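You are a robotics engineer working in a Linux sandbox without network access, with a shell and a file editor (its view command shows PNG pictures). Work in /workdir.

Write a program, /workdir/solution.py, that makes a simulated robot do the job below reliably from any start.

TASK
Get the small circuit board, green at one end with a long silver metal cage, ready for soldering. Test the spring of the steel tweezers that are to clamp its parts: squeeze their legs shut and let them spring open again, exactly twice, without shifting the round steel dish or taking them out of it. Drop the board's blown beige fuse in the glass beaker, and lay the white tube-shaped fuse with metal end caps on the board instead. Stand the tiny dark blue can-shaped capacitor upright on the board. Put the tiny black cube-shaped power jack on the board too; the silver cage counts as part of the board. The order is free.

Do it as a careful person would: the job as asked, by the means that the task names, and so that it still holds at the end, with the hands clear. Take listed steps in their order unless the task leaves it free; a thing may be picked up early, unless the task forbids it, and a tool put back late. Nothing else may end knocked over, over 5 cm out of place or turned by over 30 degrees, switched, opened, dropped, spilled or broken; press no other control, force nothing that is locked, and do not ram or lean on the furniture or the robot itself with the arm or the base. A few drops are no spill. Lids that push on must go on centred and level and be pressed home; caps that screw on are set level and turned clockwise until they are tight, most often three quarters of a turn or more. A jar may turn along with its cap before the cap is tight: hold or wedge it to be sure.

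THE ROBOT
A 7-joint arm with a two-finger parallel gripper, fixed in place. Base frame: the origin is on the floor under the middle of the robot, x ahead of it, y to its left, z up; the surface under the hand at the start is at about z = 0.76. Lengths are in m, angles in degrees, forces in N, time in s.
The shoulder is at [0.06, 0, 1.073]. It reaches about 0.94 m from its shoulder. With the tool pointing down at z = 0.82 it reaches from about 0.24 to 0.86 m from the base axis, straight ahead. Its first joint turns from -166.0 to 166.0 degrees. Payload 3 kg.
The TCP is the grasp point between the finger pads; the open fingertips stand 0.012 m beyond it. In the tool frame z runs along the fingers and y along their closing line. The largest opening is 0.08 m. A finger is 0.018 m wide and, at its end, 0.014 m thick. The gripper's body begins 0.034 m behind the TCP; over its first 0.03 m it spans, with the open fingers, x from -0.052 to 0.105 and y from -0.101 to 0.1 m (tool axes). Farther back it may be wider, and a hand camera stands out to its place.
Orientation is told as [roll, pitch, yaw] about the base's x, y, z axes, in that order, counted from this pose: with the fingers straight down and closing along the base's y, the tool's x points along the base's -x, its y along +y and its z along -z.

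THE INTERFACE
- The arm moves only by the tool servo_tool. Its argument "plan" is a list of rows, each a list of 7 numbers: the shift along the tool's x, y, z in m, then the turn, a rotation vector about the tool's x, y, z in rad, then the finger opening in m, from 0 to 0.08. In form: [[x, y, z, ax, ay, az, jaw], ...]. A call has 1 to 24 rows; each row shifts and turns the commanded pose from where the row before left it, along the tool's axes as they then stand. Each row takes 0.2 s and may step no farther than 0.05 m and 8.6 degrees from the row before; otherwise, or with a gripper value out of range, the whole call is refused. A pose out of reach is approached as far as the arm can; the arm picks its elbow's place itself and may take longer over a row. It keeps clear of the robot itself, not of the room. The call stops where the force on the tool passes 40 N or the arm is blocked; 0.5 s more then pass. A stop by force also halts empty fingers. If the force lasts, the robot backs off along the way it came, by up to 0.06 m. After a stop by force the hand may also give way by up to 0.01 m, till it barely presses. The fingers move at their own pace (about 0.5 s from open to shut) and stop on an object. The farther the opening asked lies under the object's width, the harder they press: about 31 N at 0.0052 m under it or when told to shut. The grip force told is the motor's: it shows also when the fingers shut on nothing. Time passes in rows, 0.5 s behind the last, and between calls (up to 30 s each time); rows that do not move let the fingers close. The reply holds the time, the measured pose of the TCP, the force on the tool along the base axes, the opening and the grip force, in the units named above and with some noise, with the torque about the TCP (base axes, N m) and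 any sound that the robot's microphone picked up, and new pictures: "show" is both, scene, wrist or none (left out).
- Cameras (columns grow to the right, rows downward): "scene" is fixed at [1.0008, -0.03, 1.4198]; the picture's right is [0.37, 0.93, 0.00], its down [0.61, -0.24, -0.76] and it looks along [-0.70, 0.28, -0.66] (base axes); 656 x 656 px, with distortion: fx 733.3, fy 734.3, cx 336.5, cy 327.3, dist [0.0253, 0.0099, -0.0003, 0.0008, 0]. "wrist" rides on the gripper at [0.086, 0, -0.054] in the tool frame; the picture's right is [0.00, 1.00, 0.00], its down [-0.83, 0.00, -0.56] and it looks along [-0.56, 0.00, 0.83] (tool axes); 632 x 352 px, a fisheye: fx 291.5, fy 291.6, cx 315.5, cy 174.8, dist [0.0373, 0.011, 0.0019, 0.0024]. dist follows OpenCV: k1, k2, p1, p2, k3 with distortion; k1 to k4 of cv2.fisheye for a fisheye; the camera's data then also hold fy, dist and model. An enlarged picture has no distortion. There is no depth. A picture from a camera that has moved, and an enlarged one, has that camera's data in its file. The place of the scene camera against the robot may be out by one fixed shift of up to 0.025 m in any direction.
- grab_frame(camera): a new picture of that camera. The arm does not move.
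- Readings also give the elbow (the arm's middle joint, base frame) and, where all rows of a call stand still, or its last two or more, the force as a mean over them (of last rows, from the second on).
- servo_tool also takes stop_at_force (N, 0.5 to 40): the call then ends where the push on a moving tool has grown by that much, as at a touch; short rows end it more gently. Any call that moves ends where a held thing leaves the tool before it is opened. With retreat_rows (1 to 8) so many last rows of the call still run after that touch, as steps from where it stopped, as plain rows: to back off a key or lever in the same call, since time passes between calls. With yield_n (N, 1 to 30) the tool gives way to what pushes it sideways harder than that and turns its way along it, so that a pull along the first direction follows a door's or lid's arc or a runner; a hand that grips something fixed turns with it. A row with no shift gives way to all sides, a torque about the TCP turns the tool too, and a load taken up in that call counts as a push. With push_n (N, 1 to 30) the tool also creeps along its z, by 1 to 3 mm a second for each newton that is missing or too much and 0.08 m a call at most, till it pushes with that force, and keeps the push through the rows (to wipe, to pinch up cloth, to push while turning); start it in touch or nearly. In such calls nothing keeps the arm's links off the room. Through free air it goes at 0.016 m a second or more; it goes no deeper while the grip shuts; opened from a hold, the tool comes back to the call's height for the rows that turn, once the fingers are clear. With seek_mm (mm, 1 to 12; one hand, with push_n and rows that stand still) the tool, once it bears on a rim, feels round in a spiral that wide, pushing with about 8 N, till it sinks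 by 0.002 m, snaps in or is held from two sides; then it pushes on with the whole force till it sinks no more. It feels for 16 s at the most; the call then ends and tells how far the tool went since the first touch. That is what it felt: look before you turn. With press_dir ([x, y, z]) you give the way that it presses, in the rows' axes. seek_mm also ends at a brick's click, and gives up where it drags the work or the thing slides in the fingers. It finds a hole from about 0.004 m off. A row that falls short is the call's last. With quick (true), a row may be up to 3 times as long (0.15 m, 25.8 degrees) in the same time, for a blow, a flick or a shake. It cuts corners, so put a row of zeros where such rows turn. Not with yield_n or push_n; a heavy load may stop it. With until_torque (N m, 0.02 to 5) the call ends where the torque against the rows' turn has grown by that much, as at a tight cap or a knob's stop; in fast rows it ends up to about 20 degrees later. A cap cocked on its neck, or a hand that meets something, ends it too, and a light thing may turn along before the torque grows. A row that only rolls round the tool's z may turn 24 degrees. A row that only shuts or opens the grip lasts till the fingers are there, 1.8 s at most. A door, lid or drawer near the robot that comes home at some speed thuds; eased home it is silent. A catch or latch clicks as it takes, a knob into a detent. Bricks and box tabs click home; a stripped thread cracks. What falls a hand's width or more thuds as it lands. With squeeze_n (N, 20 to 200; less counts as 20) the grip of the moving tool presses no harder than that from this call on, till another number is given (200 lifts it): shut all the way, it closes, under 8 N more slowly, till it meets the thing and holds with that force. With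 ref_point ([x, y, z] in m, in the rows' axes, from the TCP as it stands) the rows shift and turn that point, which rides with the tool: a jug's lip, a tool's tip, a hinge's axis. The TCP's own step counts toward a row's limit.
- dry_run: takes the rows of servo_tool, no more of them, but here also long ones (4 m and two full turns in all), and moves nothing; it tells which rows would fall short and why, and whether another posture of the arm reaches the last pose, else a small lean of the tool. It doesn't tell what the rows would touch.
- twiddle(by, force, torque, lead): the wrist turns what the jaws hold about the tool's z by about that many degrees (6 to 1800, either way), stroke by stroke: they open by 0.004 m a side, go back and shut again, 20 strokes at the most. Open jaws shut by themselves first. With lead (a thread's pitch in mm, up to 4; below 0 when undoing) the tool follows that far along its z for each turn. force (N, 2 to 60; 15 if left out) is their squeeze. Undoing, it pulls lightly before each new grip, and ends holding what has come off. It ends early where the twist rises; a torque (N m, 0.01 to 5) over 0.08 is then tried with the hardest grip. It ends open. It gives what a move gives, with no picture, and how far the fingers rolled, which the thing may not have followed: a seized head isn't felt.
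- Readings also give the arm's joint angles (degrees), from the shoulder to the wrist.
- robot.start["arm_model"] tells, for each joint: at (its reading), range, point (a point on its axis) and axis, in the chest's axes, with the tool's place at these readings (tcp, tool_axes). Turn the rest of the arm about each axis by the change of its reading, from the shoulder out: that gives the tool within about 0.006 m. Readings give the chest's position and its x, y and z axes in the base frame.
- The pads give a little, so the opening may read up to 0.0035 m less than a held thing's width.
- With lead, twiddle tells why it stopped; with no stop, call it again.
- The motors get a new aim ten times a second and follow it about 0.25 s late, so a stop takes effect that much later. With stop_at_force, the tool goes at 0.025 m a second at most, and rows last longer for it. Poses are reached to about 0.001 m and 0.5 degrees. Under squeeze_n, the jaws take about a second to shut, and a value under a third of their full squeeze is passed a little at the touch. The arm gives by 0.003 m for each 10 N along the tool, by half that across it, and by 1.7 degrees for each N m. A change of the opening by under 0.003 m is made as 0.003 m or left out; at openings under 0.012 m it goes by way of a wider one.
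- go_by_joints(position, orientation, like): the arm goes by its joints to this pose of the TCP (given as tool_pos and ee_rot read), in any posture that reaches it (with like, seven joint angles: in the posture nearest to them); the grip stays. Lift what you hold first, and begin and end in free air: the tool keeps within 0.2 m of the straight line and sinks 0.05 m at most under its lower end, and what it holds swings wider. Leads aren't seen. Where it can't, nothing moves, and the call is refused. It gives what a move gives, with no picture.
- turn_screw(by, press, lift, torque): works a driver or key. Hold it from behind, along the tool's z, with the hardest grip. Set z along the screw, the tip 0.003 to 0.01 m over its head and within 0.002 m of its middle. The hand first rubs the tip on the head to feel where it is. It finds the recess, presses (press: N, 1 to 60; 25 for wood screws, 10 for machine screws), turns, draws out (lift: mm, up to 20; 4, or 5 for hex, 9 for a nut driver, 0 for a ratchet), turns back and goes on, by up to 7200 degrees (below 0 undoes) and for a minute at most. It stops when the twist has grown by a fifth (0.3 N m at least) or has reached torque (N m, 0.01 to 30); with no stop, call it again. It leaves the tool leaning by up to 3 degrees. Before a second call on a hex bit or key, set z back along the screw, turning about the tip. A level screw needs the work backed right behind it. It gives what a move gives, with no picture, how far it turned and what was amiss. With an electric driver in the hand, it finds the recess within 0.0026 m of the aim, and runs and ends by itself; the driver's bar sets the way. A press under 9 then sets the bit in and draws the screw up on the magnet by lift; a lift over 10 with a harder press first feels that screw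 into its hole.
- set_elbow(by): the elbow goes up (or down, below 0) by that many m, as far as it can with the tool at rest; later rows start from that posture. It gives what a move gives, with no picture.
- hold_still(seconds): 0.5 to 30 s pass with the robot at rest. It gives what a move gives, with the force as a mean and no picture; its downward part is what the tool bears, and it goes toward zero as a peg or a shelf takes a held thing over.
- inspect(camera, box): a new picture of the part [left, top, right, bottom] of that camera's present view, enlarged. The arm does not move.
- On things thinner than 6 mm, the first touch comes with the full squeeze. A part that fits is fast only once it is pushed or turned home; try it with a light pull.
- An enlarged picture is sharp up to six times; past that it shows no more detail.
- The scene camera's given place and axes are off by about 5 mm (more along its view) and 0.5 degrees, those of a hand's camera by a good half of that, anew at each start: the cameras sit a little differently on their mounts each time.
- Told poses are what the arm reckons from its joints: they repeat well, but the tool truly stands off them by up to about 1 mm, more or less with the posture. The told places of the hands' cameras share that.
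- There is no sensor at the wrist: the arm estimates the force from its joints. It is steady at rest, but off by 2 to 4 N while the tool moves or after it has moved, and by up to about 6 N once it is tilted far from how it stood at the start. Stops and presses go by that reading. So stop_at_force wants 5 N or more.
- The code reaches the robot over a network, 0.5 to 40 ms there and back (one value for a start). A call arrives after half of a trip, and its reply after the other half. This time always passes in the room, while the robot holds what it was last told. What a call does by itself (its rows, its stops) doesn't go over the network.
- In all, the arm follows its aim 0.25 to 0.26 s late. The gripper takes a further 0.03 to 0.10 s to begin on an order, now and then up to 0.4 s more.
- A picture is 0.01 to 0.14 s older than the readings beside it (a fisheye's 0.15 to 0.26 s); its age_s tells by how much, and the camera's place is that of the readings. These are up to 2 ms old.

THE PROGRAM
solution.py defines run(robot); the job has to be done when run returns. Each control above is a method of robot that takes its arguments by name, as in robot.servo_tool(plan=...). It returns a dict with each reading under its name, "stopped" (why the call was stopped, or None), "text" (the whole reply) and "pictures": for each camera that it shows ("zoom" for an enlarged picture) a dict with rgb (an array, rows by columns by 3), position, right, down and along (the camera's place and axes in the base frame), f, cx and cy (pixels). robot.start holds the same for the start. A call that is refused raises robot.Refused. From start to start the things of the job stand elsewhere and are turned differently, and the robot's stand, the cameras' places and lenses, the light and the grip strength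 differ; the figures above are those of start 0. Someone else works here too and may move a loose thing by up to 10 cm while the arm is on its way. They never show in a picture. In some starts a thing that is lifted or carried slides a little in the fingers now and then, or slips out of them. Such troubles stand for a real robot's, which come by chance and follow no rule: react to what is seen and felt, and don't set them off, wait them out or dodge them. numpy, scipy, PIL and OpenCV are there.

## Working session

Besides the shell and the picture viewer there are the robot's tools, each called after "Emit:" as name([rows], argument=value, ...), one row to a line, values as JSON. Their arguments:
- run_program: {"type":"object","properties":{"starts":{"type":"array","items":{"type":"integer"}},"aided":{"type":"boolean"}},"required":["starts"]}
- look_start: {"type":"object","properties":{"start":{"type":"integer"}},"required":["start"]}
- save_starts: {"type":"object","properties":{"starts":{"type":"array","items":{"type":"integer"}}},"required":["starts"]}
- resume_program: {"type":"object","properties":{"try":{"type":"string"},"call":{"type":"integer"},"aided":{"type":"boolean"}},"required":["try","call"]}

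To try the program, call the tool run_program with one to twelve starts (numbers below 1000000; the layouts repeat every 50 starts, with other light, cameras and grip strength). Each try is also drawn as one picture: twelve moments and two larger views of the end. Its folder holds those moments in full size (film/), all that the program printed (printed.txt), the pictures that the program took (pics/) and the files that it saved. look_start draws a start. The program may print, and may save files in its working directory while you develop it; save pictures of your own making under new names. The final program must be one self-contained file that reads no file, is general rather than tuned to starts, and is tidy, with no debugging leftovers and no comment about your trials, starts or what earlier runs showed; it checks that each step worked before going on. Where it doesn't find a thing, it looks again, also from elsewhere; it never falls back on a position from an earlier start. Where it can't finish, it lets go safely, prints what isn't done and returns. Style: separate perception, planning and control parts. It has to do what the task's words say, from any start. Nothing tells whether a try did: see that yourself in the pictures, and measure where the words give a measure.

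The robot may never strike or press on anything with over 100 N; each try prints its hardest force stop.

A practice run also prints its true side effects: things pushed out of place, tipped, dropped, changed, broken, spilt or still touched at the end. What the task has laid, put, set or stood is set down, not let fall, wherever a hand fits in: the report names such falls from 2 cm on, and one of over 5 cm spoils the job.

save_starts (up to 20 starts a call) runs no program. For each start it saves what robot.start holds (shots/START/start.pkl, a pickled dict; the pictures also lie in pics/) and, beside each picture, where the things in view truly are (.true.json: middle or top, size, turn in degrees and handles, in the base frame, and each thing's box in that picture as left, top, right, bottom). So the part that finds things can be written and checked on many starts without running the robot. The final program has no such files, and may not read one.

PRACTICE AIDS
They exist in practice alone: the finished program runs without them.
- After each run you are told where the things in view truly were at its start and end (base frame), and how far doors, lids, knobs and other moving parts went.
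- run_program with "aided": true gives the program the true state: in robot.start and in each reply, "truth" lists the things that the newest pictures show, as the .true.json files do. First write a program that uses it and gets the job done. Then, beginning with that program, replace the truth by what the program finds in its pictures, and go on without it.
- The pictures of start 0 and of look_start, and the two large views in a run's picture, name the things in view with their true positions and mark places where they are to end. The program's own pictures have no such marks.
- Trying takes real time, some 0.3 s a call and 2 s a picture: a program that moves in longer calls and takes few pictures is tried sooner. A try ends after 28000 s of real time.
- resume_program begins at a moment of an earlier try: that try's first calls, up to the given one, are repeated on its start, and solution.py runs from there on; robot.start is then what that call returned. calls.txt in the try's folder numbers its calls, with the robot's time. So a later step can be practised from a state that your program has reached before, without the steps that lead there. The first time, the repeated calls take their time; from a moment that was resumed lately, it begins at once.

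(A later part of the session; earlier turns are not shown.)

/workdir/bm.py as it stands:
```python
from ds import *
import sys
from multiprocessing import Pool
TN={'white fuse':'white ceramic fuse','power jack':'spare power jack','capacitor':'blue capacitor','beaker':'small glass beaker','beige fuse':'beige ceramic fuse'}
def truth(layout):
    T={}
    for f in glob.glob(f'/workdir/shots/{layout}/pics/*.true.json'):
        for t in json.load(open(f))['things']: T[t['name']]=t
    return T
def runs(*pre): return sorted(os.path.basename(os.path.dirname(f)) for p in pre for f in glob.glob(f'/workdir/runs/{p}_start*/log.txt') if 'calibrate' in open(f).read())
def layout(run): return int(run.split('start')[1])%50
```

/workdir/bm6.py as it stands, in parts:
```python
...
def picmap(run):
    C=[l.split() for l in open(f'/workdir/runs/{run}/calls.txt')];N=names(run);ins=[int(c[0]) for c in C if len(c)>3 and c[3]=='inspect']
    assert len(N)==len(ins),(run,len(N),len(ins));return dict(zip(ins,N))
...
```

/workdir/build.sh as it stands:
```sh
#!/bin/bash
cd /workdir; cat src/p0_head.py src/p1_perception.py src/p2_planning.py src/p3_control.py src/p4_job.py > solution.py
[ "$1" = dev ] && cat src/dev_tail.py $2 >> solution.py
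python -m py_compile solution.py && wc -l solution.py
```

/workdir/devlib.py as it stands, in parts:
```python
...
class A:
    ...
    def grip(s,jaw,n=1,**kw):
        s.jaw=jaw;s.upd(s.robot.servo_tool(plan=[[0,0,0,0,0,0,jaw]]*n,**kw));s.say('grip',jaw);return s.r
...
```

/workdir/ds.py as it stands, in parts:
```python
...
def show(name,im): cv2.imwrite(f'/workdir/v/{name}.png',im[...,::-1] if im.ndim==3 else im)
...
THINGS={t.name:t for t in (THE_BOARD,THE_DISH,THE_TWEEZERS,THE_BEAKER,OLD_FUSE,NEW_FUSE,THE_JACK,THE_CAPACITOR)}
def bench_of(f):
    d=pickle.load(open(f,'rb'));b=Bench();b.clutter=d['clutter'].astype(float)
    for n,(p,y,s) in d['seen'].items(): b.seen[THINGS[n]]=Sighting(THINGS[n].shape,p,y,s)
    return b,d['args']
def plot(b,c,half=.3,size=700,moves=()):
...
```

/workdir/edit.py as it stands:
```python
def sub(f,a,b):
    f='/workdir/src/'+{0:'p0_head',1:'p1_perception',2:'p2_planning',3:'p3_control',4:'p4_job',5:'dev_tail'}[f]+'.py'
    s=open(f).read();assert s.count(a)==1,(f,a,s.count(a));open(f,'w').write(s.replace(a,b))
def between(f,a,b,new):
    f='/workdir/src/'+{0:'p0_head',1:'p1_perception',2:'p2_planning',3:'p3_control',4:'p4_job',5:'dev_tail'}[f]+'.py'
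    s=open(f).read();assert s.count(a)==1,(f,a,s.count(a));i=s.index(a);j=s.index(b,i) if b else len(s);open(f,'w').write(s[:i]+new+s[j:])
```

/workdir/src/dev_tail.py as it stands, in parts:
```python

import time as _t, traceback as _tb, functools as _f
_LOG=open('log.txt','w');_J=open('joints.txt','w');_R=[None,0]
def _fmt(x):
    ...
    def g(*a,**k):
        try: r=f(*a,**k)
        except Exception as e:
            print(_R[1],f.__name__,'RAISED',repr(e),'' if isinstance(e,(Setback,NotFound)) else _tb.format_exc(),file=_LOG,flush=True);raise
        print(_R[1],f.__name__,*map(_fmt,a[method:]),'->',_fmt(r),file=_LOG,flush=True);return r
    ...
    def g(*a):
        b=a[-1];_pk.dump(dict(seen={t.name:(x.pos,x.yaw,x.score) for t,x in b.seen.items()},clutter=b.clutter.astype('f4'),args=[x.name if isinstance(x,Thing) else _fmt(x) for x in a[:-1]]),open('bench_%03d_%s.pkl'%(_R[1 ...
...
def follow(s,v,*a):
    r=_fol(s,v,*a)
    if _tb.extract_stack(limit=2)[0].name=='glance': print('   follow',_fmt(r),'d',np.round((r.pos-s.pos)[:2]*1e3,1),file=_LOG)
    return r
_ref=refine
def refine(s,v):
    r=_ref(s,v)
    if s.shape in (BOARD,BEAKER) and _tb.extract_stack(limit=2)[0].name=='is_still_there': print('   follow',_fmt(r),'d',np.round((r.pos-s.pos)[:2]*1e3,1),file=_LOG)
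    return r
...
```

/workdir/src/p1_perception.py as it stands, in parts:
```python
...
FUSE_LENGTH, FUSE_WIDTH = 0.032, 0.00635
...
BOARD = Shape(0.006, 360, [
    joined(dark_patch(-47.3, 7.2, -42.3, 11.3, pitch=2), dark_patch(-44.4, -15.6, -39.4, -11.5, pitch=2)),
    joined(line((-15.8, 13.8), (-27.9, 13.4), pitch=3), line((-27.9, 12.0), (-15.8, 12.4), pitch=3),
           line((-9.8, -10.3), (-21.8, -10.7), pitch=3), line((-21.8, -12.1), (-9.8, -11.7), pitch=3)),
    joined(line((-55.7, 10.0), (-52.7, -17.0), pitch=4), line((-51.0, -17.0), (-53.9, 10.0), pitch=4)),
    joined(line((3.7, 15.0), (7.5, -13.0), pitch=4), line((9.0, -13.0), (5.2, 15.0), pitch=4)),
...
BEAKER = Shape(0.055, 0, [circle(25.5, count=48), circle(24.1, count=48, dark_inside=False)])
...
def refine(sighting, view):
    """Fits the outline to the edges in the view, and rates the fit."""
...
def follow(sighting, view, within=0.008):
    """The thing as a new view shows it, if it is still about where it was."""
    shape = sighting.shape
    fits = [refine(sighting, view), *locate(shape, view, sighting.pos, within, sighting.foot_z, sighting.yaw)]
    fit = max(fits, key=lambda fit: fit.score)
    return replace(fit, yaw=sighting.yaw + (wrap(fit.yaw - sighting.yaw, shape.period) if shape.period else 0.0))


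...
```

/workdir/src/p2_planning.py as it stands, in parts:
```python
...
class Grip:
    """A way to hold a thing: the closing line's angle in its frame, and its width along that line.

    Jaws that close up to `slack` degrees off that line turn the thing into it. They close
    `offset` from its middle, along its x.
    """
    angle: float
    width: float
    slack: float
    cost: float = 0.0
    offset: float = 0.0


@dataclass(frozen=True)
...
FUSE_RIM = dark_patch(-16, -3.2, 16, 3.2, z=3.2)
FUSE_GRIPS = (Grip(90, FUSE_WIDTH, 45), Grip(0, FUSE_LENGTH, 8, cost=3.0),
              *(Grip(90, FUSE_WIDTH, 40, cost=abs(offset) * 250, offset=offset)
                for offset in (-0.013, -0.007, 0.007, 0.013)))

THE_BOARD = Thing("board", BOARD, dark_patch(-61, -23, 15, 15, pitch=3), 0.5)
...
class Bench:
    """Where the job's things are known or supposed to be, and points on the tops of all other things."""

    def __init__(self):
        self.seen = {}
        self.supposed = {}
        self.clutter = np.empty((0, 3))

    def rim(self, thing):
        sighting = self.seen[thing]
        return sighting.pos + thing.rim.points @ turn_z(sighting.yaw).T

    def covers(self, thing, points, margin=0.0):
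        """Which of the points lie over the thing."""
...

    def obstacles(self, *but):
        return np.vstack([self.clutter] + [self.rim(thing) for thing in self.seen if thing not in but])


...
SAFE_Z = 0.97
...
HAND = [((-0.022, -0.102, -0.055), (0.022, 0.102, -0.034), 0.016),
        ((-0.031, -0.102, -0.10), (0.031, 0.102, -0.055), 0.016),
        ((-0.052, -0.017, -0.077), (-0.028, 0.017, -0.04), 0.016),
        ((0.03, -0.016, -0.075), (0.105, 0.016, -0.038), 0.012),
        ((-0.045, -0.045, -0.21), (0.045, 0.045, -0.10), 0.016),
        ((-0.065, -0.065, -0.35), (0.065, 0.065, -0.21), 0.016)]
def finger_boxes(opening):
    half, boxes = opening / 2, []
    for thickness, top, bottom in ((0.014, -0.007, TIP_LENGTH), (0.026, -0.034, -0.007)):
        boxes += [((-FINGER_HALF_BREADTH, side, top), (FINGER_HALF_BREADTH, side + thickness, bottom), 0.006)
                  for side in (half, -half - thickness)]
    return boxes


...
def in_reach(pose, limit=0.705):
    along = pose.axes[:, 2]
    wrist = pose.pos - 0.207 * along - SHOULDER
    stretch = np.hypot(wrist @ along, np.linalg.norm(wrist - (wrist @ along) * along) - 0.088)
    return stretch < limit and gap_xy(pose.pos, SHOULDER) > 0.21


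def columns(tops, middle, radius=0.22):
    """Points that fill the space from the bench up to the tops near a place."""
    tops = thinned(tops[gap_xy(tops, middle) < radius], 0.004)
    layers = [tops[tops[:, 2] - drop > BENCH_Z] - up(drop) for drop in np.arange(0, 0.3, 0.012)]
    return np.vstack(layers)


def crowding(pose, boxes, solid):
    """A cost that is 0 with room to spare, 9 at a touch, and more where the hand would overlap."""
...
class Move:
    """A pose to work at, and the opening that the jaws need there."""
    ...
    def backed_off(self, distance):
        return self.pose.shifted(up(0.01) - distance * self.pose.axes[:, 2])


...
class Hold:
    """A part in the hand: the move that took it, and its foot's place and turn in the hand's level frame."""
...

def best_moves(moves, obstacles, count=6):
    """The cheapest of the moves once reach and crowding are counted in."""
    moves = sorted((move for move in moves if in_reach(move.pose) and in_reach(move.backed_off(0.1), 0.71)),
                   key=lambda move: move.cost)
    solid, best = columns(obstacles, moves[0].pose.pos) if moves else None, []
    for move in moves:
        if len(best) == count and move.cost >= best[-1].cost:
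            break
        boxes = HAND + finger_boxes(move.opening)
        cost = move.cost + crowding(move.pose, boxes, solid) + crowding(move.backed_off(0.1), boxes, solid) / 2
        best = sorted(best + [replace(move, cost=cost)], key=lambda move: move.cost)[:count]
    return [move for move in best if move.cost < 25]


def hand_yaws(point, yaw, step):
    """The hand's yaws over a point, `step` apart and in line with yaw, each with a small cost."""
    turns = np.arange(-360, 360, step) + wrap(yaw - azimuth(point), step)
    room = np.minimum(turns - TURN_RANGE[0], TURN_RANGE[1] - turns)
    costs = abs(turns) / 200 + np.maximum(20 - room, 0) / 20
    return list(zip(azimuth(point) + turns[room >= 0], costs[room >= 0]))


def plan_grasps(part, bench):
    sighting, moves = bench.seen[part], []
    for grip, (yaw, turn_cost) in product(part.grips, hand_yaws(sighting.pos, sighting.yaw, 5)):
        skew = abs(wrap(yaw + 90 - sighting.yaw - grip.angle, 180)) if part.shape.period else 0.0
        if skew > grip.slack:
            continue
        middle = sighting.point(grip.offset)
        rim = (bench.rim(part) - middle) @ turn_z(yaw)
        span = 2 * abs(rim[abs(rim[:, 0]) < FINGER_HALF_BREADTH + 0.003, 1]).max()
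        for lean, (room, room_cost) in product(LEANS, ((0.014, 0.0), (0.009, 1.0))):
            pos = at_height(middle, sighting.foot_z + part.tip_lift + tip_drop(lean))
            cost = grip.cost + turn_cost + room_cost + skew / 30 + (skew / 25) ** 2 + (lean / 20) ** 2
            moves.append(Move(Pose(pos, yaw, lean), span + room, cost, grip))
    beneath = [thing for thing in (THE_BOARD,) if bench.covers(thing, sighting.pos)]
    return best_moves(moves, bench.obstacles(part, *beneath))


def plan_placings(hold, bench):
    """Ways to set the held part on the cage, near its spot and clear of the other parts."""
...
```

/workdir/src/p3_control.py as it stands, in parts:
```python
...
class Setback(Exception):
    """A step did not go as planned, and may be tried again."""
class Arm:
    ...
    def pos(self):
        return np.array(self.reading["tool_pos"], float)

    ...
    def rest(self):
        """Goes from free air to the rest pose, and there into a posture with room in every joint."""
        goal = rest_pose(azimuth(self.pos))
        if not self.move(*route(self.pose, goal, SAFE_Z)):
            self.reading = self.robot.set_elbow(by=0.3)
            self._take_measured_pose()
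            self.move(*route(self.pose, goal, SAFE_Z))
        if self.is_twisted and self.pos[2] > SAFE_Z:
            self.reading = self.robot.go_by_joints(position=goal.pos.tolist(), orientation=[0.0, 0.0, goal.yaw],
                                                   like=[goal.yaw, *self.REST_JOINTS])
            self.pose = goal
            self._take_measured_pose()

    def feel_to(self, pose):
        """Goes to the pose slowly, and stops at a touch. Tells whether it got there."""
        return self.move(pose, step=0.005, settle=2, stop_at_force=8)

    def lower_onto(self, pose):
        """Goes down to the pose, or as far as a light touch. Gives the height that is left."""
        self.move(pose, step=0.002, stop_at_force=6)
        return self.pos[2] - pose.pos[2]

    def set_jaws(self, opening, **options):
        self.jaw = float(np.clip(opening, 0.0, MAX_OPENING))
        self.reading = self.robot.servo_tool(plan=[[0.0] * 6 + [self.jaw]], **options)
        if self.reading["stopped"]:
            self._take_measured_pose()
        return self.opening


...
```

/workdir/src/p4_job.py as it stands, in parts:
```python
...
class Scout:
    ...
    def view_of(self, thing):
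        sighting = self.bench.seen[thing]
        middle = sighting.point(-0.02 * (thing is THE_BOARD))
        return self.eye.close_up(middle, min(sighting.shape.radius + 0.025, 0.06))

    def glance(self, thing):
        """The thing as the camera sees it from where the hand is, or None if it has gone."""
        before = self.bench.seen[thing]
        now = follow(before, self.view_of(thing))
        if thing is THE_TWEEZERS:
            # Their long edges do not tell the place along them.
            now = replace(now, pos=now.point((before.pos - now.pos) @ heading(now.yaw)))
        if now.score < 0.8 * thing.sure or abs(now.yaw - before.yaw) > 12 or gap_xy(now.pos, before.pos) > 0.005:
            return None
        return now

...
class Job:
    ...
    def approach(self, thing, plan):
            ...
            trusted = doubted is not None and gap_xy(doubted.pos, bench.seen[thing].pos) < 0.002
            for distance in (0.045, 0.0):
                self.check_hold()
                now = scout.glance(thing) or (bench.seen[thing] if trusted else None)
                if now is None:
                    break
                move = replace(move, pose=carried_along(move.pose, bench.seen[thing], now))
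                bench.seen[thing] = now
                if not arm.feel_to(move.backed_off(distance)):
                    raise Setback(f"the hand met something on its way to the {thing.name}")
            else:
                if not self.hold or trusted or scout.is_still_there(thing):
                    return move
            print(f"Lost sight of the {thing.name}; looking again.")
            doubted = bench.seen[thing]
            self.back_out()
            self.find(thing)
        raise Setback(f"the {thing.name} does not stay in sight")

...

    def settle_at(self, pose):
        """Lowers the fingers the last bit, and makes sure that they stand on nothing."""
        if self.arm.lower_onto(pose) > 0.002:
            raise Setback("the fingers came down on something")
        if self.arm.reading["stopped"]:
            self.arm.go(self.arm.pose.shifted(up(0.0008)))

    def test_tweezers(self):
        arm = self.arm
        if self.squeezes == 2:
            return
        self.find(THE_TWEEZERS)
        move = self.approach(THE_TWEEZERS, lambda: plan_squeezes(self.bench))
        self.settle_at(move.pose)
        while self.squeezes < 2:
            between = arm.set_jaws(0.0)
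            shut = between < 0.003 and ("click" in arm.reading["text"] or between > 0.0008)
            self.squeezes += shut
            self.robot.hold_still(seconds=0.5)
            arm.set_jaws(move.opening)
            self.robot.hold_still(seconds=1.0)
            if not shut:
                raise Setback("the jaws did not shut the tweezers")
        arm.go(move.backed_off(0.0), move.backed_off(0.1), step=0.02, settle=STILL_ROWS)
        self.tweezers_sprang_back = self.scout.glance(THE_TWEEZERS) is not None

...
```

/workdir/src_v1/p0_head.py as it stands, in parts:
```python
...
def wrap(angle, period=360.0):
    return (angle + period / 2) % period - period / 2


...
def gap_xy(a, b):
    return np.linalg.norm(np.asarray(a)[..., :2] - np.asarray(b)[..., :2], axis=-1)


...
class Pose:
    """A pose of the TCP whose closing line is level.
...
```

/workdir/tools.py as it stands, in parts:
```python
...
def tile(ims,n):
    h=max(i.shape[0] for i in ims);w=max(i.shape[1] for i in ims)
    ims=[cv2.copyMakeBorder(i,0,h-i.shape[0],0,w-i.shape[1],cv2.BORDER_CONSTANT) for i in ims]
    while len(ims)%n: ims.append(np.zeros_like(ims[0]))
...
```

Emit:
run_program(starts=[62,66,67,64])

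```text
start 62: the program ran to its end; ended at 1096 s after 560 calls; force stops 0; side effects: none; picture: runs/015_start62/film.png
truly, at the start (base frame, m): tweezers leg middle [0.662, 0.108, 0.778], turned to -0.0 degrees (shut 0.0, open 5.0); beige ceramic fuse middle [0.449, 0.357, 0.769], turned -45.0 degrees; small glass beaker middle [0.283, 0.416, 0.788], turned 73.0 degrees; blue capacitor middle [0.688, 0.421, 0.77], turned -168.0 degrees; card slot board middle [0.463, 0.343, 0.763], turned -45.0 degrees; white ceramic fuse middle [0.781, 0.359, 0.763], turned 148.0 degrees; spare power jack middle [0.526, 0.243, 0.765], turned 81.0 degrees; steel tweezers middle [0.668, 0.111, 0.778], turned -47.0 degrees; steel parts dish middle [0.675, 0.103, 0.781], turned -45.0 degrees; grey penlight cell middle [0.555, 0.421, 0.767], turned 49.0 degrees; coin cell middle [0.435, 0.485, 0.762], turned -45.0 degrees; blue penlight cell middle [0.506, 0.471, 0.767], turned 35.0 degrees
truly, at the end (base frame, m): tweezers leg middle [0.662, 0.109, 0.778], turned to -0.0 degrees (shut 0.0, open 5.0); beige ceramic fuse middle [0.286, 0.415, 0.772], turned -138.0 degrees; small glass beaker middle [0.283, 0.416, 0.788], turned 73.0 degrees; blue capacitor middle [0.466, 0.335, 0.776], turned 124.0 degrees; card slot board middle [0.463, 0.343, 0.763], turned -45.0 degrees; white ceramic fuse middle [0.781, 0.359, 0.763], turned 148.0 degrees; spare power jack middle [0.427, 0.374, 0.771], turned -135.0 degrees; grey penlight cell middle [0.555, 0.421, 0.767], turned 49.0 degrees; coin cell middle [0.435, 0.485, 0.762], turned -45.0 degrees; blue penlight cell middle [0.506, 0.471, 0.767], turned 35.0 degrees
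truly, parts that move: tweezers leg turns from 0 (shut) to 5 (open) degrees: -0 at the start, -0 to 5.3 on the way, -0 at the end; multimeter dial turns from 0 (shut) to 144 (open) degrees: 0 at the start, 0 to 0 on the way, 0 at the end; brush slider slides from 0 (shut) to 19 (open) mm: 0 at the start, 0 to 0 on the way, 0 at the end; solder station heat knob turns from 0 (shut) to 180 (open) degrees: 0 at the start, 0 to 0 on the way, 0 at the end; supply volts knob turns from 0 (shut) to 270 (open) degrees: 0 at the start, 0 to 0 on the way, 0 at the end; supply current limit knob turns from 0 (shut) to 270 (open) degrees: 0 at the start, 0 to 0 on the way, 0 at the end; supply power switch turns from 0 (shut) to 40 (open) degrees: -0 at the start, -0 to -0 on the way, -0 at the end; top left parts cabinet drawer slides from 0 (shut) to 125 (open) mm: 0 at the start, 0 to 0 on the way, 0 at the end
Trouble in move_part: the fingers came down on something
Trouble in move_part: the fingers came down on something
Trouble in move_part: the fingers came down on something
Trouble in move_part: the fingers came down on something
Trouble in move_part: the fingers came down on something
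Lost sight of the capacitor; looking again.
Trouble in move_part: the fingers came down on something
Lost sight of the white fuse; looking again.
Trouble in move_part: the fingers came down on something
Trouble in move_part: the fingers came down on something
Trouble in move_part: the fingers came down on something
Trouble in move_part: the fingers came down on something
Not done: the white fuse is not in place at the board.

start 66: the program ran to its end; ended at 650 s after 360 calls; force stops 0; side effects: none; picture: runs/015_start66/film.png
truly, at the start (base frame, m): tweezers leg middle [0.566, 0.161, 0.778], turned to -0.0 degrees (shut 0.0, open 5.0); beige ceramic fuse middle [0.353, 0.41, 0.769], turned -45.0 degrees; small glass beaker middle [0.266, 0.484, 0.788], turned -158.0 degrees; blue capacitor middle [0.527, 0.455, 0.77], turned 92.0 degrees; card slot board middle [0.368, 0.396, 0.763], turned -45.0 degrees; white ceramic fuse middle [0.583, 0.523, 0.763], turned 144.0 degrees; spare power jack middle [0.352, 0.241, 0.765], turned 179.0 degrees; coin cell middle [0.339, 0.538, 0.762], turned -45.0 degrees; spare processor chip middle [0.353, 0.587, 0.762], turned -39.0 degrees; blue penlight cell middle [0.41, 0.524, 0.767], turned 35.0 degrees
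truly, at the end (base frame, m): tweezers leg middle [0.567, 0.162, 0.778], turned to -0.0 degrees (shut 0.0, open 5.0); beige ceramic fuse middle [0.275, 0.48, 0.772], turned -118.0 degrees; small glass beaker middle [0.266, 0.484, 0.788], turned -158.0 degrees; blue capacitor middle [0.372, 0.389, 0.776], turned -172.0 degrees; card slot board middle [0.368, 0.396, 0.763], turned -45.0 degrees; white ceramic fuse middle [0.348, 0.41, 0.769], turned 105.0 degrees; spare power jack middle [0.329, 0.42, 0.771], turned 90.0 degrees; grey penlight cell middle [0.46, 0.474, 0.767], turned 49.0 degrees; blue penlight cell middle [0.41, 0.524, 0.767], turned 35.0 degrees; coin cell middle [0.339, 0.538, 0.762], turned -45.0 degrees; spare processor chip middle [0.353, 0.587, 0.762], turned -39.0 degrees
truly, parts that move: tweezers leg turns from 0 (shut) to 5 (open) degrees: -0 at the start, -0 to 5.3 on the way, -0 at the end; multimeter dial turns from 0 (shut) to 144 (open) degrees: 0 at the start, 0 to 0 on the way, 0 at the end; supply volts knob turns from 0 (shut) to 270 (open) degrees: 0 at the start, 0 to 0 on the way, 0 at the end; supply current limit knob turns from 0 (shut) to 270 (open) degrees: 0 at the start, 0 to 0 on the way, 0 at the end; supply power switch turns from 0 (shut) to 40 (open) degrees: -0 at the start, -0 to -0 on the way, -0 at the end; solder station heat knob turns from 0 (shut) to 180 (open) degrees: 0 at the start, 0 to 0 on the way, 0 at the end
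Trouble in move_part: the fingers came down on something
Trouble in move_part: the fingers came down on something
The board is ready for soldering.

start 67: the program ran to its end; ended at 619 s after 335 calls; force stops 0; side effects: none; picture: runs/015_start67/film.png
truly, at the start (base frame, m): tweezers leg middle [0.513, 0.186, 0.778], turned to -0.0 degrees (shut 0.0, open 5.0); beige ceramic fuse middle [0.3, 0.435, 0.769], turned -45.0 degrees; small glass beaker middle [0.271, 0.329, 0.788], turned -150.0 degrees; blue capacitor middle [0.655, 0.374, 0.77], turned -125.0 degrees; card slot board middle [0.314, 0.421, 0.763], turned -45.0 degrees; white ceramic fuse middle [0.564, 0.391, 0.763], turned -12.0 degrees; spare power jack middle [0.348, 0.112, 0.765], turned 118.0 degrees; steel tweezers middle [0.519, 0.188, 0.778], turned -47.0 degrees; steel parts dish middle [0.527, 0.181, 0.781], turned -45.0 degrees; power resistor middle [0.576, 0.329, 0.765], turned -35.0 degrees; supply volts knob middle [0.691, 0.402, 0.826], turned to 0.0 degrees (shut 0.0, open 270.0); grey penlight cell middle [0.407, 0.499, 0.767], turned 49.0 degrees; supply current limit knob middle [0.731, 0.362, 0.826], turned to 0.0 degrees (shut 0.0, open 270.0); supply power switch middle [0.679, 0.408, 0.784], turned to -0.0 degrees (shut 0.0, open 40.0); soldering iron cord middle [0.528, 0.529, 0.766]; blue penlight cell middle [0.357, 0.548, 0.767], turned 35.0 degrees
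truly, at the end (base frame, m): tweezers leg middle [0.513, 0.186, 0.778], turned to -0.0 degrees (shut 0.0, open 5.0); beige ceramic fuse middle [0.271, 0.33, 0.772], turned -133.0 degrees; small glass beaker middle [0.271, 0.329, 0.788], turned -150.0 degrees; blue capacitor middle [0.32, 0.415, 0.776], turned 0.0 degrees; card slot board middle [0.315, 0.421, 0.763], turned -45.0 degrees; white ceramic fuse middle [0.297, 0.434, 0.769], turned 120.0 degrees; spare power jack middle [0.279, 0.453, 0.771], turned -135.0 degrees; grey penlight cell middle [0.407, 0.499, 0.767], turned 49.0 degrees; blue penlight cell middle [0.357, 0.548, 0.767], turned 35.0 degrees; coin cell middle [0.286, 0.562, 0.762], turned -45.0 degrees; spare processor chip middle [0.3, 0.612, 0.762], turned -39.0 degrees; steel tweezers middle [0.519, 0.189, 0.778], turned -48.0 degrees
truly, parts that move: tweezers leg turns from 0 (shut) to 5 (open) degrees: -0 at the start, -0 to 5.3 on the way, -0 at the end; supply volts knob turns from 0 (shut) to 270 (open) degrees: 0 at the start, 0 to 0 on the way, 0 at the end; supply current limit knob turns from 0 (shut) to 270 (open) degrees: 0 at the start, 0 to 0 on the way, 0 at the end; supply power switch turns from 0 (shut) to 40 (open) degrees: -0 at the start, -0 to -0 on the way, -0 at the end; multimeter dial turns from 0 (shut) to 144 (open) degrees: 0 at the start, 0 to 0 on the way, 0 at the end; solder station heat knob turns from 0 (shut) to 180 (open) degrees: 0 at the start, 0 to 0 on the way, 0 at the end
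Lost sight of the capacitor; looking again.
The board is ready for soldering.

start 64: the program ran to its end; ended at 601 s after 333 calls; force stops 0; side effects: none; picture: runs/015_start64/film.png
truly, at the start (base frame, m): tweezers leg middle [0.629, 0.212, 0.778], turned to -0.0 degrees (shut 0.0, open 5.0); beige ceramic fuse middle [0.416, 0.461, 0.769], turned -45.0 degrees; small glass beaker middle [0.232, 0.506, 0.788], turned 172.0 degrees; blue capacitor middle [0.762, 0.19, 0.77], turned 72.0 degrees; card slot board middle [0.43, 0.447, 0.763], turned -45.0 degrees; white ceramic fuse middle [0.727, 0.381, 0.763], turned -68.0 degrees; spare power jack middle [0.363, 0.398, 0.765], turned -32.0 degrees; steel tweezers middle [0.634, 0.215, 0.778], turned -47.0 degrees; steel parts dish middle [0.642, 0.207, 0.781], turned -45.0 degrees; grey penlight cell middle [0.522, 0.525, 0.767], turned 49.0 degrees; power resistor middle [0.691, 0.355, 0.765], turned -35.0 degrees
truly, at the end (base frame, m): tweezers leg middle [0.629, 0.212, 0.778], turned to -0.0 degrees (shut 0.0, open 5.0); small glass beaker middle [0.232, 0.506, 0.788], turned 172.0 degrees; blue capacitor middle [0.434, 0.44, 0.776], turned -164.0 degrees; card slot board middle [0.43, 0.447, 0.763], turned -45.0 degrees; white ceramic fuse middle [0.411, 0.461, 0.769], turned -45.0 degrees; spare power jack middle [0.391, 0.481, 0.771], turned -45.0 degrees; grey penlight cell middle [0.522, 0.525, 0.767], turned 49.0 degrees
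truly, parts that move: tweezers leg turns from 0 (shut) to 5 (open) degrees: -0 at the start, -0 to 5.3 on the way, -0 at the end; multimeter dial turns from 0 (shut) to 144 (open) degrees: 0 at the start, 0 to 0 on the way, 0 at the end; brush slider slides from 0 (shut) to 19 (open) mm: 0 at the start, 0 to 0 on the way, 0 at the end; solder station heat knob turns from 0 (shut) to 180 (open) degrees: 0 at the start, 0 to 0 on the way, 0 at the end; supply volts knob turns from 0 (shut) to 270 (open) degrees: 0 at the start, 0 to 0 on the way, 0 at the end; supply current limit knob turns from 0 (shut) to 270 (open) degrees: 0 at the start, 0 to 0 on the way, 0 at the end; supply power switch turns from 0 (shut) to 40 (open) degrees: -0 at the start, -0 to -0 on the way, -0 at the end; top left parts cabinet drawer slides from 0 (shut) to 125 (open) mm: 0 at the start, 0 to 0 on the way, 0 at the end
The board is ready for soldering.
```

```bash
cd /workdir; grep -E "approach white|servo_tool !!|lower_onto|rest" runs/015_start62/log.txt | sed -E 's/stopped in (row [0-9]+): the force on the tool (changed|passed)[^[]*/\1 \2 /' | cut -c1-150 | sed -n 3,16p; echo; grep -E "approach|servo_tool !!|lower_onto|rest" runs/015_start66/log.txt | sed -E 's/stopped in (row [0-9]+): the force on the tool (changed|passed)[^[]*/\1 \2 /'| cut -c1-150 | sed -n 7,24p; grep -c rest runs/015*/log.txt; python t8.py runs/015_start62/bench_1[5-9]*grasps.pkl | head -8; cat t8.py
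```

```text
85 servo_tool !! None [0.6761, 0.1038, 0.7886] 0.0018 ['heard: click']
134 lower_onto P([0.4486 0.3589 0.779 ] 134 0) -> 0.0004
144 lower_onto P([0.2829 0.4177 0.832 ] 60 0) -> -0.0002
171 approach white fuse . -> M([0.7809 0.3593 0.7747] yaw 63 lean 20 open 0.0463 cost 13.07 0)
172 servo_tool !! row 5 changed [0.7809, 0.3597, 0.7768] 0.0467 []
172 lower_onto P([0.7809 0.3593 0.7747] 63 20) -> 0.0021
192 approach white fuse . -> M([0.783  0.364  0.7747] yaw 64 lean 20 open 0.0463 cost 13.22 0)
193 lower_onto P([0.783  0.364  0.7747] 64 20) -> 0.0022
213 approach white fuse . -> M([0.7835 0.3632 0.7747] yaw 62 lean 20 open 0.0463 cost 12.87 0)
214 lower_onto P([0.7835 0.3632 0.7747] 62 20) -> 0.0024
234 approach white fuse . -> M([0.7834 0.3634 0.7747] yaw 62 lean 20 open 0.0463 cost 13.15 0)
235 lower_onto P([0.7834 0.3634 0.7747] 62 20) -> 0.0021
255 approach white fuse . -> M([0.7827 0.3636 0.7747] yaw 65 lean 20 open 0.0463 cost 13.17 0)
256 lower_onto P([0.7827 0.3636 0.7747] 65 20) -> 0.0022

91 servo_tool !! None [0.5817, 0.1551, 0.7885] 0.0015 ['heard: click']
112 rest -> None
119 rest -> None
141 approach beige fuse . -> M([0.3542 0.4107 0.779 ] yaw 135 lean 0 open 0.0204 cost 0.43 90)
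142 lower_onto P([0.3542 0.4107 0.779 ] 135 0) -> -0.0002
151 approach beaker . -> M([0.2672 0.485  0.832 ] yaw 60 lean 0 open 0.0163 cost 0.01 )
152 lower_onto P([0.2672 0.485  0.832 ] 60 0) -> 0.0003
179 approach white fuse . -> M([0.5839 0.5229 0.774 ] yaw -37 lean -10 open 0.0204 cost 0.64 90)
180 servo_tool !! row 5 changed [0.5845, 0.523, 0.7775] 0.0209 []
180 lower_onto P([0.5839 0.5229 0.774 ] -37 -10) -> 0.0035
201 approach white fuse . -> M([0.5841 0.5227 0.773 ] yaw -36 lean 0 open 0.0204 cost 0.61 90)
202 servo_tool !! row 6 changed [0.5841, 0.5231, 0.7766] 0.0209 []
202 lower_onto P([0.5841 0.5227 0.773 ] -36 0) -> 0.0036
222 approach white fuse . -> M([0.5841 0.5234 0.773 ] yaw 54 lean 0 open 0.0460 cost 3.06 0)
223 lower_onto P([0.5841 0.5234 0.773 ] 54 0) -> -0.0002
232 approach board . -> M([0.3497 0.4103 0.7788] yaw 15 lean -0 open 0.0420 cost 1.47 )
233 servo_tool !! row 7 changed [0.3494, 0.4103, 0.7783] 0.0308 []
233 lower_onto P([0.3497 0.4103 0.7758] 15 -0) -> 0.0025
runs/015_start62/log.txt:1
runs/015_start64/log.txt:2
runs/015_start66/log.txt:6
runs/015_start67/log.txt:5
runs/015_start62/bench_164_plan_grasps.pkl [(63, 20, np.float64(0.046), np.float64(13.1), 0), (63, 20, np.float64(0.041), np.float64(14.1), 0), (58, 20, np.float64(0.046), np.float64(16.8), 0), (58, 20, np.float64(0.041), np.float64(17.8), 0), (63, 10, np.float64(0.046), np.float64(20.6), 0), (63, 25, np.float64(0.046), np.float64(20.9), 0)]
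runs/015_start62/bench_185_plan_grasps.pkl [(62, 20, np.float64(0.046), np.float64(13.2), 0), (62, 20, np.float64(0.041), np.float64(14.2), 0), (57, 20, np.float64(0.046), np.float64(17.9), 0), (57, 20, np.float64(0.041), np.float64(18.9), 0), (62, 10, np.float64(0.046), np.float64(21.2), 0), (62, 25, np.float64(0.046), np.float64(21.7), 0)]
from ds import *
import sys
ims=[]
for f in sys.argv[1:]:
    b,a=bench_of(f);t=THINGS[a[0]];G=plan_grasps(t,b);print(f,[(round(g.pose.yaw),g.pose.lean,round(g.opening,3),round(g.cost,1),g.grip.angle) for g in G])
    ims.append(plot(b,b.seen[t].pos,.22,600,G[:1]))
show('a',tile(ims,2))
```

View /workdir/v/a.png

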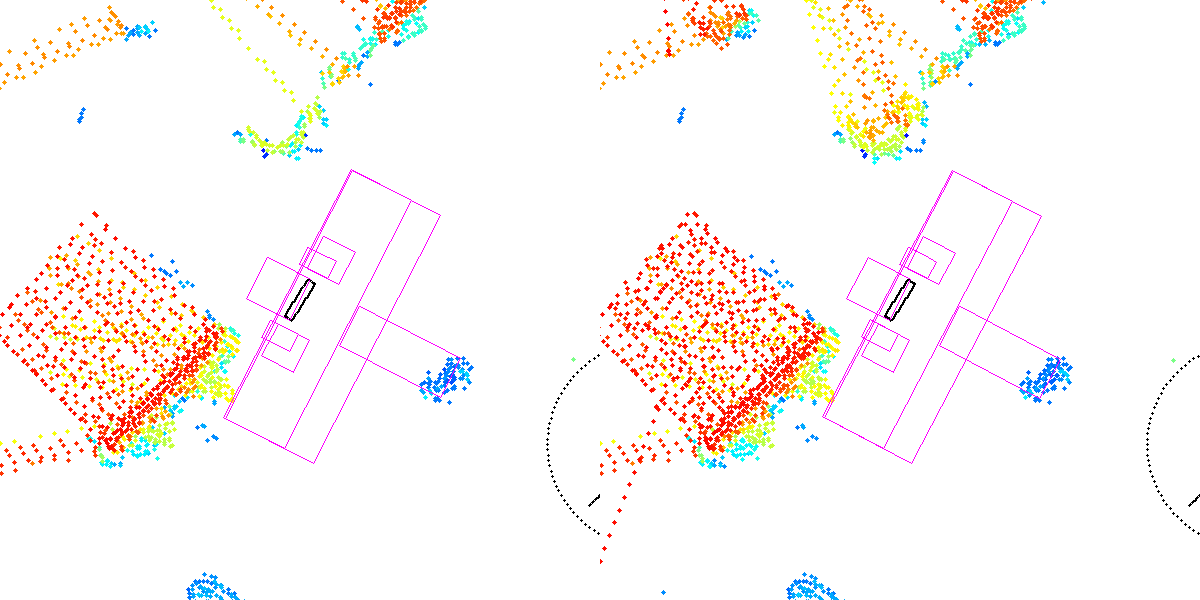

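```bash
cd /workdir; grep -E "approach white|plan_grasps white" runs/014_start62/log.txt runs/014_start66/log.txt| cut -c1-170; python - <<'E'
from bm6 import *
ims=[]
for run,ks in (('015_start62',(156,170)),('015_start66',(165,178))):
    pm=picmap(run);K=np.array(sorted(pm))
    for k in ks: ims.append(cv2.resize(pic(run,pm[K[K<=k][-1]])['rgb'],(500,500)))
show('a',tile(ims,2))
T=truth(12);print(T['power resistor'] if 'power resistor' in T else T.keys())
E
```

```text
runs/014_start62/log.txt:173 plan_grasps white fuse . -> [M([0.7803 0.3612 0.774 ] yaw 63 lean 10 open 0.0463 cost 7.89 0), M([0.7803 0.3612 0.774 ] yaw 63 lean 10 open 0
runs/014_start62/log.txt:180 approach white fuse . -> M([0.7822 0.3625 0.774 ] yaw 62 lean 10 open 0.0463 cost 7.89 0)
runs/014_start66/log.txt:162 plan_grasps white fuse . -> [M([0.5844 0.523  0.773 ] yaw 54 lean 0 open 0.0460 cost 3.06 0), M([0.5844 0.523  0.773 ] yaw 49 lean 0 open 0.0
runs/014_start66/log.txt:169 approach white fuse . -> M([0.5842 0.5231 0.773 ] yaw 53 lean 0 open 0.0460 cost 3.06 0)
dict_keys(['tweezers leg', 'beige ceramic fuse', 'small glass beaker', 'blue capacitor', 'card slot board', 'white ceramic fuse', 'spare power jack', 'steel tweezers', 'steel parts dish'])
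```

View /workdir/v/a.png

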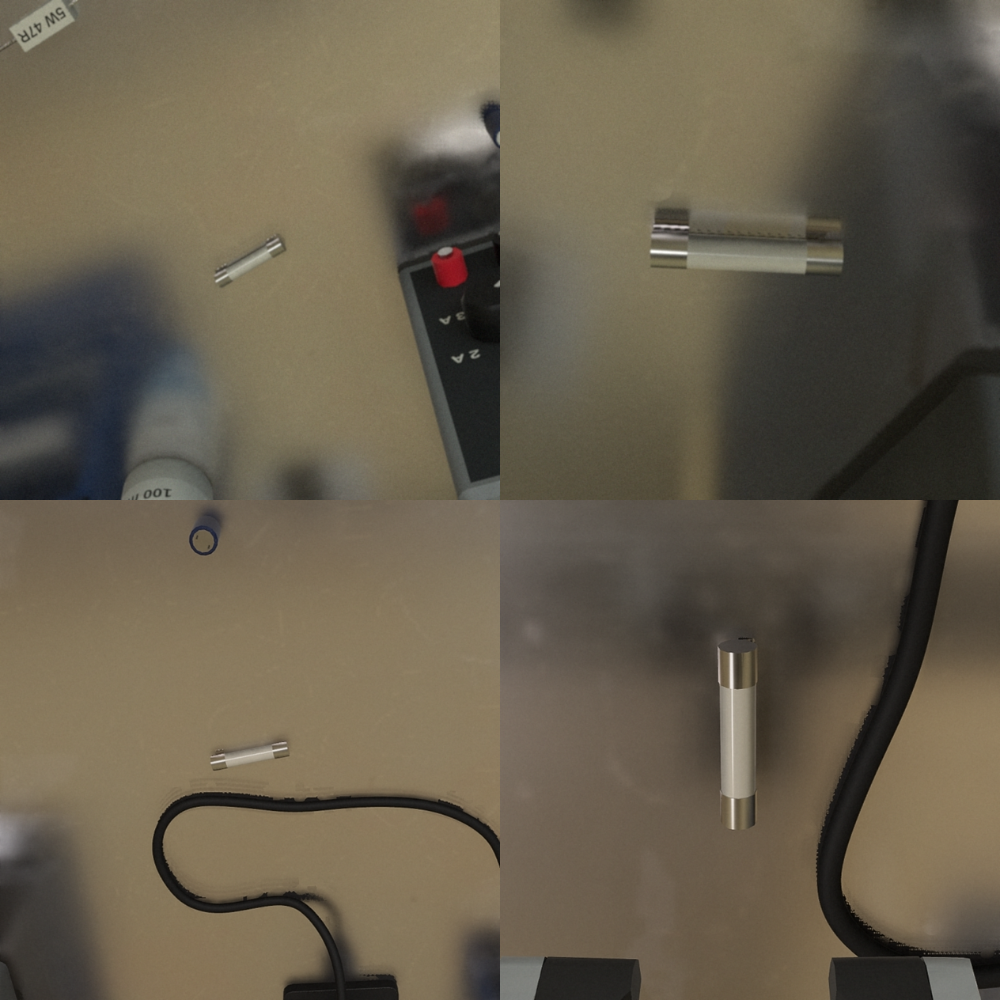

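```bash
cd /workdir; python stats.py 014 015 | grep -v "^01" | grep -v "scan\|rec " | cut -c1-110; awk '$1>=100 && $1<=122' runs/015_start66/joints.txt | grep -v "inspect\|grab"; grep -c go_by runs/015*/joints.txt; grep -h "out of reach\|fall short" runs/015*/log.txt | cut -c1-200 | head
```

```text
('beaker', 0) 16 score low [0.65 0.65 0.67 0.68] max 0.85 shift max 1.2
('beaker', 1) 16 score low [0.6  0.6  0.64 0.64] max 0.84 shift max 0.6
('beaker', 2) 16 score low [0.5  0.5  0.51 0.51] max 0.65 shift max 0.8
('beige fuse', 0) 16 score low [0.75 0.77 0.78 0.79] max 0.86 shift max 1.4
('beige fuse', 1) 16 score low [0.76 0.76 0.77 0.78] max 0.85 shift max 0.7
('board', 0) 46 score low [0.42 0.49 0.81 0.85] max 1.0 shift max 10.4
('board', 1) 46 score low [0.68 0.68 0.73 0.8 ] max 1.0 shift max 0.9
('board', 2) 46 score low [0.34 0.35 0.37 0.39] max 0.99 shift max 2.8
('capacitor', 0) 15 score low [0.38 0.43 0.62 0.83] max 0.94 shift max 4.5
('capacitor', 1) 15 score low [0.28 0.36 0.49 0.76] max 0.92 shift max 11.4
('graspcost', 0) 84 score low [0. 0. 0. 0.] max 14.31 shift max 0.0
('power jack', 0) 16 score low [0.85 0.85 0.86 0.86] max 0.98 shift max 1.8
('power jack', 1) 16 score low [0.76 0.77 0.78 0.79] max 0.98 shift max 1.0
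('tweezers', 0) 16 score low [0.83 0.83 0.84 0.85] max 0.92 shift max 6.0
('tweezers', 1) 16 score low [0.86 0.86 0.86 0.87] max 0.95 shift max 5.1
('white fuse', 0) 28 score low [0.57 0.64 0.67 0.72] max 0.95 shift max 2.5
('white fuse', 1) 28 score low [0.21 0.58 0.59 0.59] max 0.94 shift max 7.5
100 servo_tool [0.29 0.34 1.07] [18, -27, 35, 142, 18, 62, -6]
103 servo_tool [0.32 0.4  1.07] [14, -15, 41, 132, 11, 60, 2]
106 servo_tool [0.38 0.34 1.07] [12, -17, 33, 135, 11, 60, -8]
109 servo_tool [0.25 0.45 1.07] [19, -15, 46, 131, 12, 60, -4]
112 servo_tool [0.23 0.42 1.13] [22, -25, 40, 129, 17, 71, -8]
113 servo_tool [0.21 0.42 1.07] [24, -24, 44, 137, 18, 62, -5]
116 servo_tool [0.22 0.48 1.07] [19, -10, 50, 127, 9, 60, 4]
119 servo_tool [0.2  0.44 1.13] [23, -25, 43, 128, 18, 72, -8]
120 servo_tool [0.29 0.43 1.07] [16, -13, 44, 130, 10, 60, -7]
runs/015_start62/joints.txt:1
runs/015_start64/joints.txt:1
runs/015_start66/joints.txt:2
runs/015_start67/joints.txt:1
```

```bash
cd /workdir; python - <<'E'
from edit import *
sub(2,'''    Jaws that close up to `slack` degrees off that line turn the thing into it. They close
    `offset` from its middle, along its x.
''','''    Jaws that close up to `slack` degrees off that line turn the thing into it. They close
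    `offset` from its middle, along its x, and still hold if they stand higher by `play`.
''')
sub(2,"    offset: float = 0.0\n","    offset: float = 0.0\n    play: float = 0.003\n")
sub(2,'''FUSE_GRIPS = (Grip(90, FUSE_WIDTH, 45), Grip(0, FUSE_LENGTH, 8, cost=3.0),
              *(Grip(90, FUSE_WIDTH, 40, cost=abs(offset) * 250, offset=offset)
                for offset in (-0.013, -0.007, 0.007, 0.013)))
''','''FUSE_GRIPS = (Grip(0, FUSE_LENGTH, 8, cost=3.0),
              *(Grip(90, FUSE_WIDTH, 45, cost=abs(offset) * 250, offset=offset, play=0.002)
                for offset in (-0.013, -0.007, 0.0, 0.007, 0.013)))
''')
sub(2,"((0.03, -0.016, -0.075), (0.105, 0.016, -0.038), 0.012)","((0.03, -0.016, -0.075), (0.105, 0.016, -0.034), 0.012)")
sub(2,'''    """Where the job's things are known or supposed to be, and points on the tops of all other things."""
''','''    """Where the job's things are known or supposed to be, and points on the tops of all other things.

    `bumps` are the poses that the hand made for when it met something unseen.
    """
''')
sub(2,"        self.supposed = {}\n","        self.supposed = {}\n        self.bumps = []\n")
sub(2,'''    def obstacles(self, *but):''','''    def bump_cost(self, pose):
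        """The cost of putting the fingers, or the whole hand, where they met something before."""
        cost = 0.0
        for bump in self.bumps:
            if gap_xy(bump.pos, pose.pos) < 0.015:
                cost += 4 * (abs(wrap(bump.yaw - pose.yaw, 180)) < 25 and gap_xy(bump.pos, pose.pos) < 0.01)
                cost += 10 * (abs(wrap(bump.yaw - pose.yaw)) < 18 and abs(bump.lean - pose.lean) < 7)
        return cost

    def obstacles(self, *but):''')
between(2,"def best_moves","def hand_yaws",'''def best_moves(moves, bench, obstacles, count=6):
    """The cheapest of the moves once reach, crowding and earlier bumps are counted in."""
    moves = sorted((replace(move, cost=move.cost + bench.bump_cost(move.pose)) for move in moves
                    if in_reach(move.pose) and in_reach(move.backed_off(0.1), 0.71)), key=lambda move: move.cost)
    solid, best = columns(obstacles, moves[0].pose.pos) if moves else None, []
    for move in moves:
        if len(best) == count and move.cost >= best[-1].cost:
            break
        boxes = HAND + finger_boxes(move.opening)
        crowded = crowding(move.pose, boxes, solid) + crowding(move.backed_off(0.1), boxes, solid) / 2
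        if crowded < 25:
            best = sorted(best + [replace(move, cost=move.cost + crowded)], key=lambda move: move.cost)[:count]
    return best


''')
s=open('src/p2_planning.py').read().replace("return best_moves(moves, ","return best_moves(moves, bench, ");open('src/p2_planning.py','w').write(s)
sub(3,"> 45","> 50")
sub(3,"if self.is_twisted and self.pos[2] > SAFE_Z:","if self.pos[2] > SAFE_Z:")
sub(4,'''        before = self.bench.seen[thing]
        now = follow(before, self.view_of(thing))
''','''        before, view = self.bench.seen[thing], self.view_of(thing)
        now = refine(before, view)
        if now.score < thing.sure + 0.1:
            now = follow(before, view)
''')
sub(4,"gap_xy(now.pos, before.pos) > 0.005:","gap_xy(now.pos, before.pos) > 0.003:")
sub(4,'''                if not arm.feel_to(move.backed_off(distance)):
''','''                if not arm.feel_to(move.backed_off(distance)):
                    bench.bumps.append(move.pose)
''')
sub(4,'''    def settle_at(self, pose):
        """Lowers the fingers the last bit, and makes sure that they stand on nothing."""
        if self.arm.lower_onto(pose) > 0.002:
            raise Setback("the fingers came down on something")
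''','''    def settle_at(self, pose, play=0.002):
        """Lowers the hand the last bit, and makes sure that it rests on nothing."""
        if self.arm.lower_onto(pose) > play:
            self.bench.bumps.append(pose)
            raise Setback("the hand came down on something")
''')
sub(4,'''        self.settle_at(move.pose)
        if not -0.004 < arm.set_jaws(0.0) - move.grip.width < 0.003:
''','''        self.settle_at(move.pose, move.grip.play)
        if not -0.004 < arm.set_jaws(0.0) - move.grip.width < 0.003:
            self.bench.bumps.append(move.pose)
''')
sub(5,"if s.shape in (BOARD,BEAKER) and _tb.extract_stack(limit=2)[0].name=='is_still_there':","if sys._getframe(1).f_code.co_name in ('is_still_there','glance'):")
sub(5,"import time as _t,","import sys, time as _t,")
sub(5,"print('   follow',_fmt(r),'d',np.round((r.pos-s.pos)[:2]*1e3,1),file=_LOG)\n    return r\n_ref","print('   refollow',_fmt(r),'d',np.round((r.pos-s.pos)[:2]*1e3,1),file=_LOG)\n    return r\n_ref")
E
./build.sh dev; python t8.py runs/015_start62/bench_1[5-9]*grasps.pkl | cut -c1-330 | sed 's/np.float64//g'; tail -n 3 runs/015_start67/calls.txt; grep -n "approach capacitor\|pick_up capacitor\|approach board" runs/015_start67/log.txt runs/015_start64/log.txt | cut -c1-140
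```

```text
1566 solution.py
runs/015_start62/bench_164_plan_grasps.pkl [(103, 25, (0.046), (10.2), 90), (103, 25, (0.041), (11.2), 90), (63, 20, (0.046), (13.9), 0), (63, 20, (0.041), (14.9), 0), (58, 20, (0.046), (16.8), 0), (58, 20, (0.041), np.f
runs/015_start62/bench_185_plan_grasps.pkl [(102, 25, (0.046), (10.6), 90), (102, 20, (0.046), (11.5), 90), (102, 25, (0.041), (11.6), 90), (102, 20, (0.041), (12.5), 90), (62, 20, (0.046), (13.8), 0), (62, 20, (0.041), 
333 613.4 s servo_tool
334 613.5 s inspect
335 619.2 s servo_tool
runs/015_start67/log.txt:59:182 approach board . -> M([0.2963 0.4353 0.7792] yaw 120 lean -0 open 0.0163 cost 0.82 )
runs/015_start67/log.txt:79:222 approach board . -> M([0.2787 0.4532 0.7816] yaw 135 lean 0 open 0.0210 cost 3.67 )
runs/015_start67/log.txt:96:269 approach capacitor . -> M([0.6553 0.3747 0.7798] yaw 55 lean 25 open 0.0240 cost 5.30 0)
runs/015_start67/log.txt:99:272 pick_up capacitor -> None
runs/015_start67/log.txt:104:280 approach board . -> M([0.3167 0.4157 0.7861] yaw 180 lean 25 open 0.0200 cost 2.43 )
runs/015_start64/log.txt:66:202 approach board . -> M([0.4115 0.4603 0.7803] yaw 135 lean 10 open 0.0163 cost 0.43 )
runs/015_start64/log.txt:86:240 approach board . -> M([0.3908 0.4808 0.7814] yaw 45 lean -0 open 0.0210 cost 23.19 )
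runs/015_start64/log.txt:98:269 approach capacitor . -> M([0.7626 0.1892 0.778 ] yaw 10 lean 0 open 0.0240 cost 0.02 0)
runs/015_start64/log.txt:101:272 pick_up capacitor -> None
runs/015_start64/log.txt:106:280 approach board . -> M([0.4313 0.4406 0.7836] yaw 135 lean 0 open 0.0200 cost 0.45 )
```

```bash
cd /workdir; cat > t15.py <<'E'
from ds import *
import sys
ims=[]
for f in sys.argv[1:]:
    b,a=bench_of(f);m=re.match(r'H\((.*?) \[',a[0]);t=THINGS[m[1]];g=t.grips[int(os.environ.get('G',0))]
    h=Hold(t,Move(Pose(np.zeros(3),0,float(os.environ.get('L',0))),.02,0,g),np.array([0,0,-t.tip_lift-.012]),90-g.angle)
    G=plan_placings(h,b);print(f,[(round(g.pose.yaw),round(float(g.cost),1)) for g in G])
    ims.append(plot(b,b.seen[THE_BOARD].pos,.16,600,G[:1]))
show('a',tile(ims,2))
E
ls runs/015_start6[47]/*placings*; python t15.py runs/015_start64/bench_23*placings.pkl runs/015_start67/bench_21*placings.pkl
```

```text
runs/015_start64/bench_195_plan_placings.pkl
runs/015_start64/bench_233_plan_placings.pkl
runs/015_start64/bench_272_plan_placings.pkl
runs/015_start67/bench_174_plan_placings.pkl
runs/015_start67/bench_214_plan_placings.pkl
runs/015_start67/bench_272_plan_placings.pkl
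runs/015_start64/bench_233_plan_placings.pkl [(105, 24.1), (45, 25.0), (225, 26.0), (45, 27.0), (90, 27.8), (225, 28.0)]
runs/015_start67/bench_214_plan_placings.pkl [(135, 3.7), (135, 4.3), (150, 4.7), (135, 4.9), (-30, 5.1), (150, 6.0)]
```

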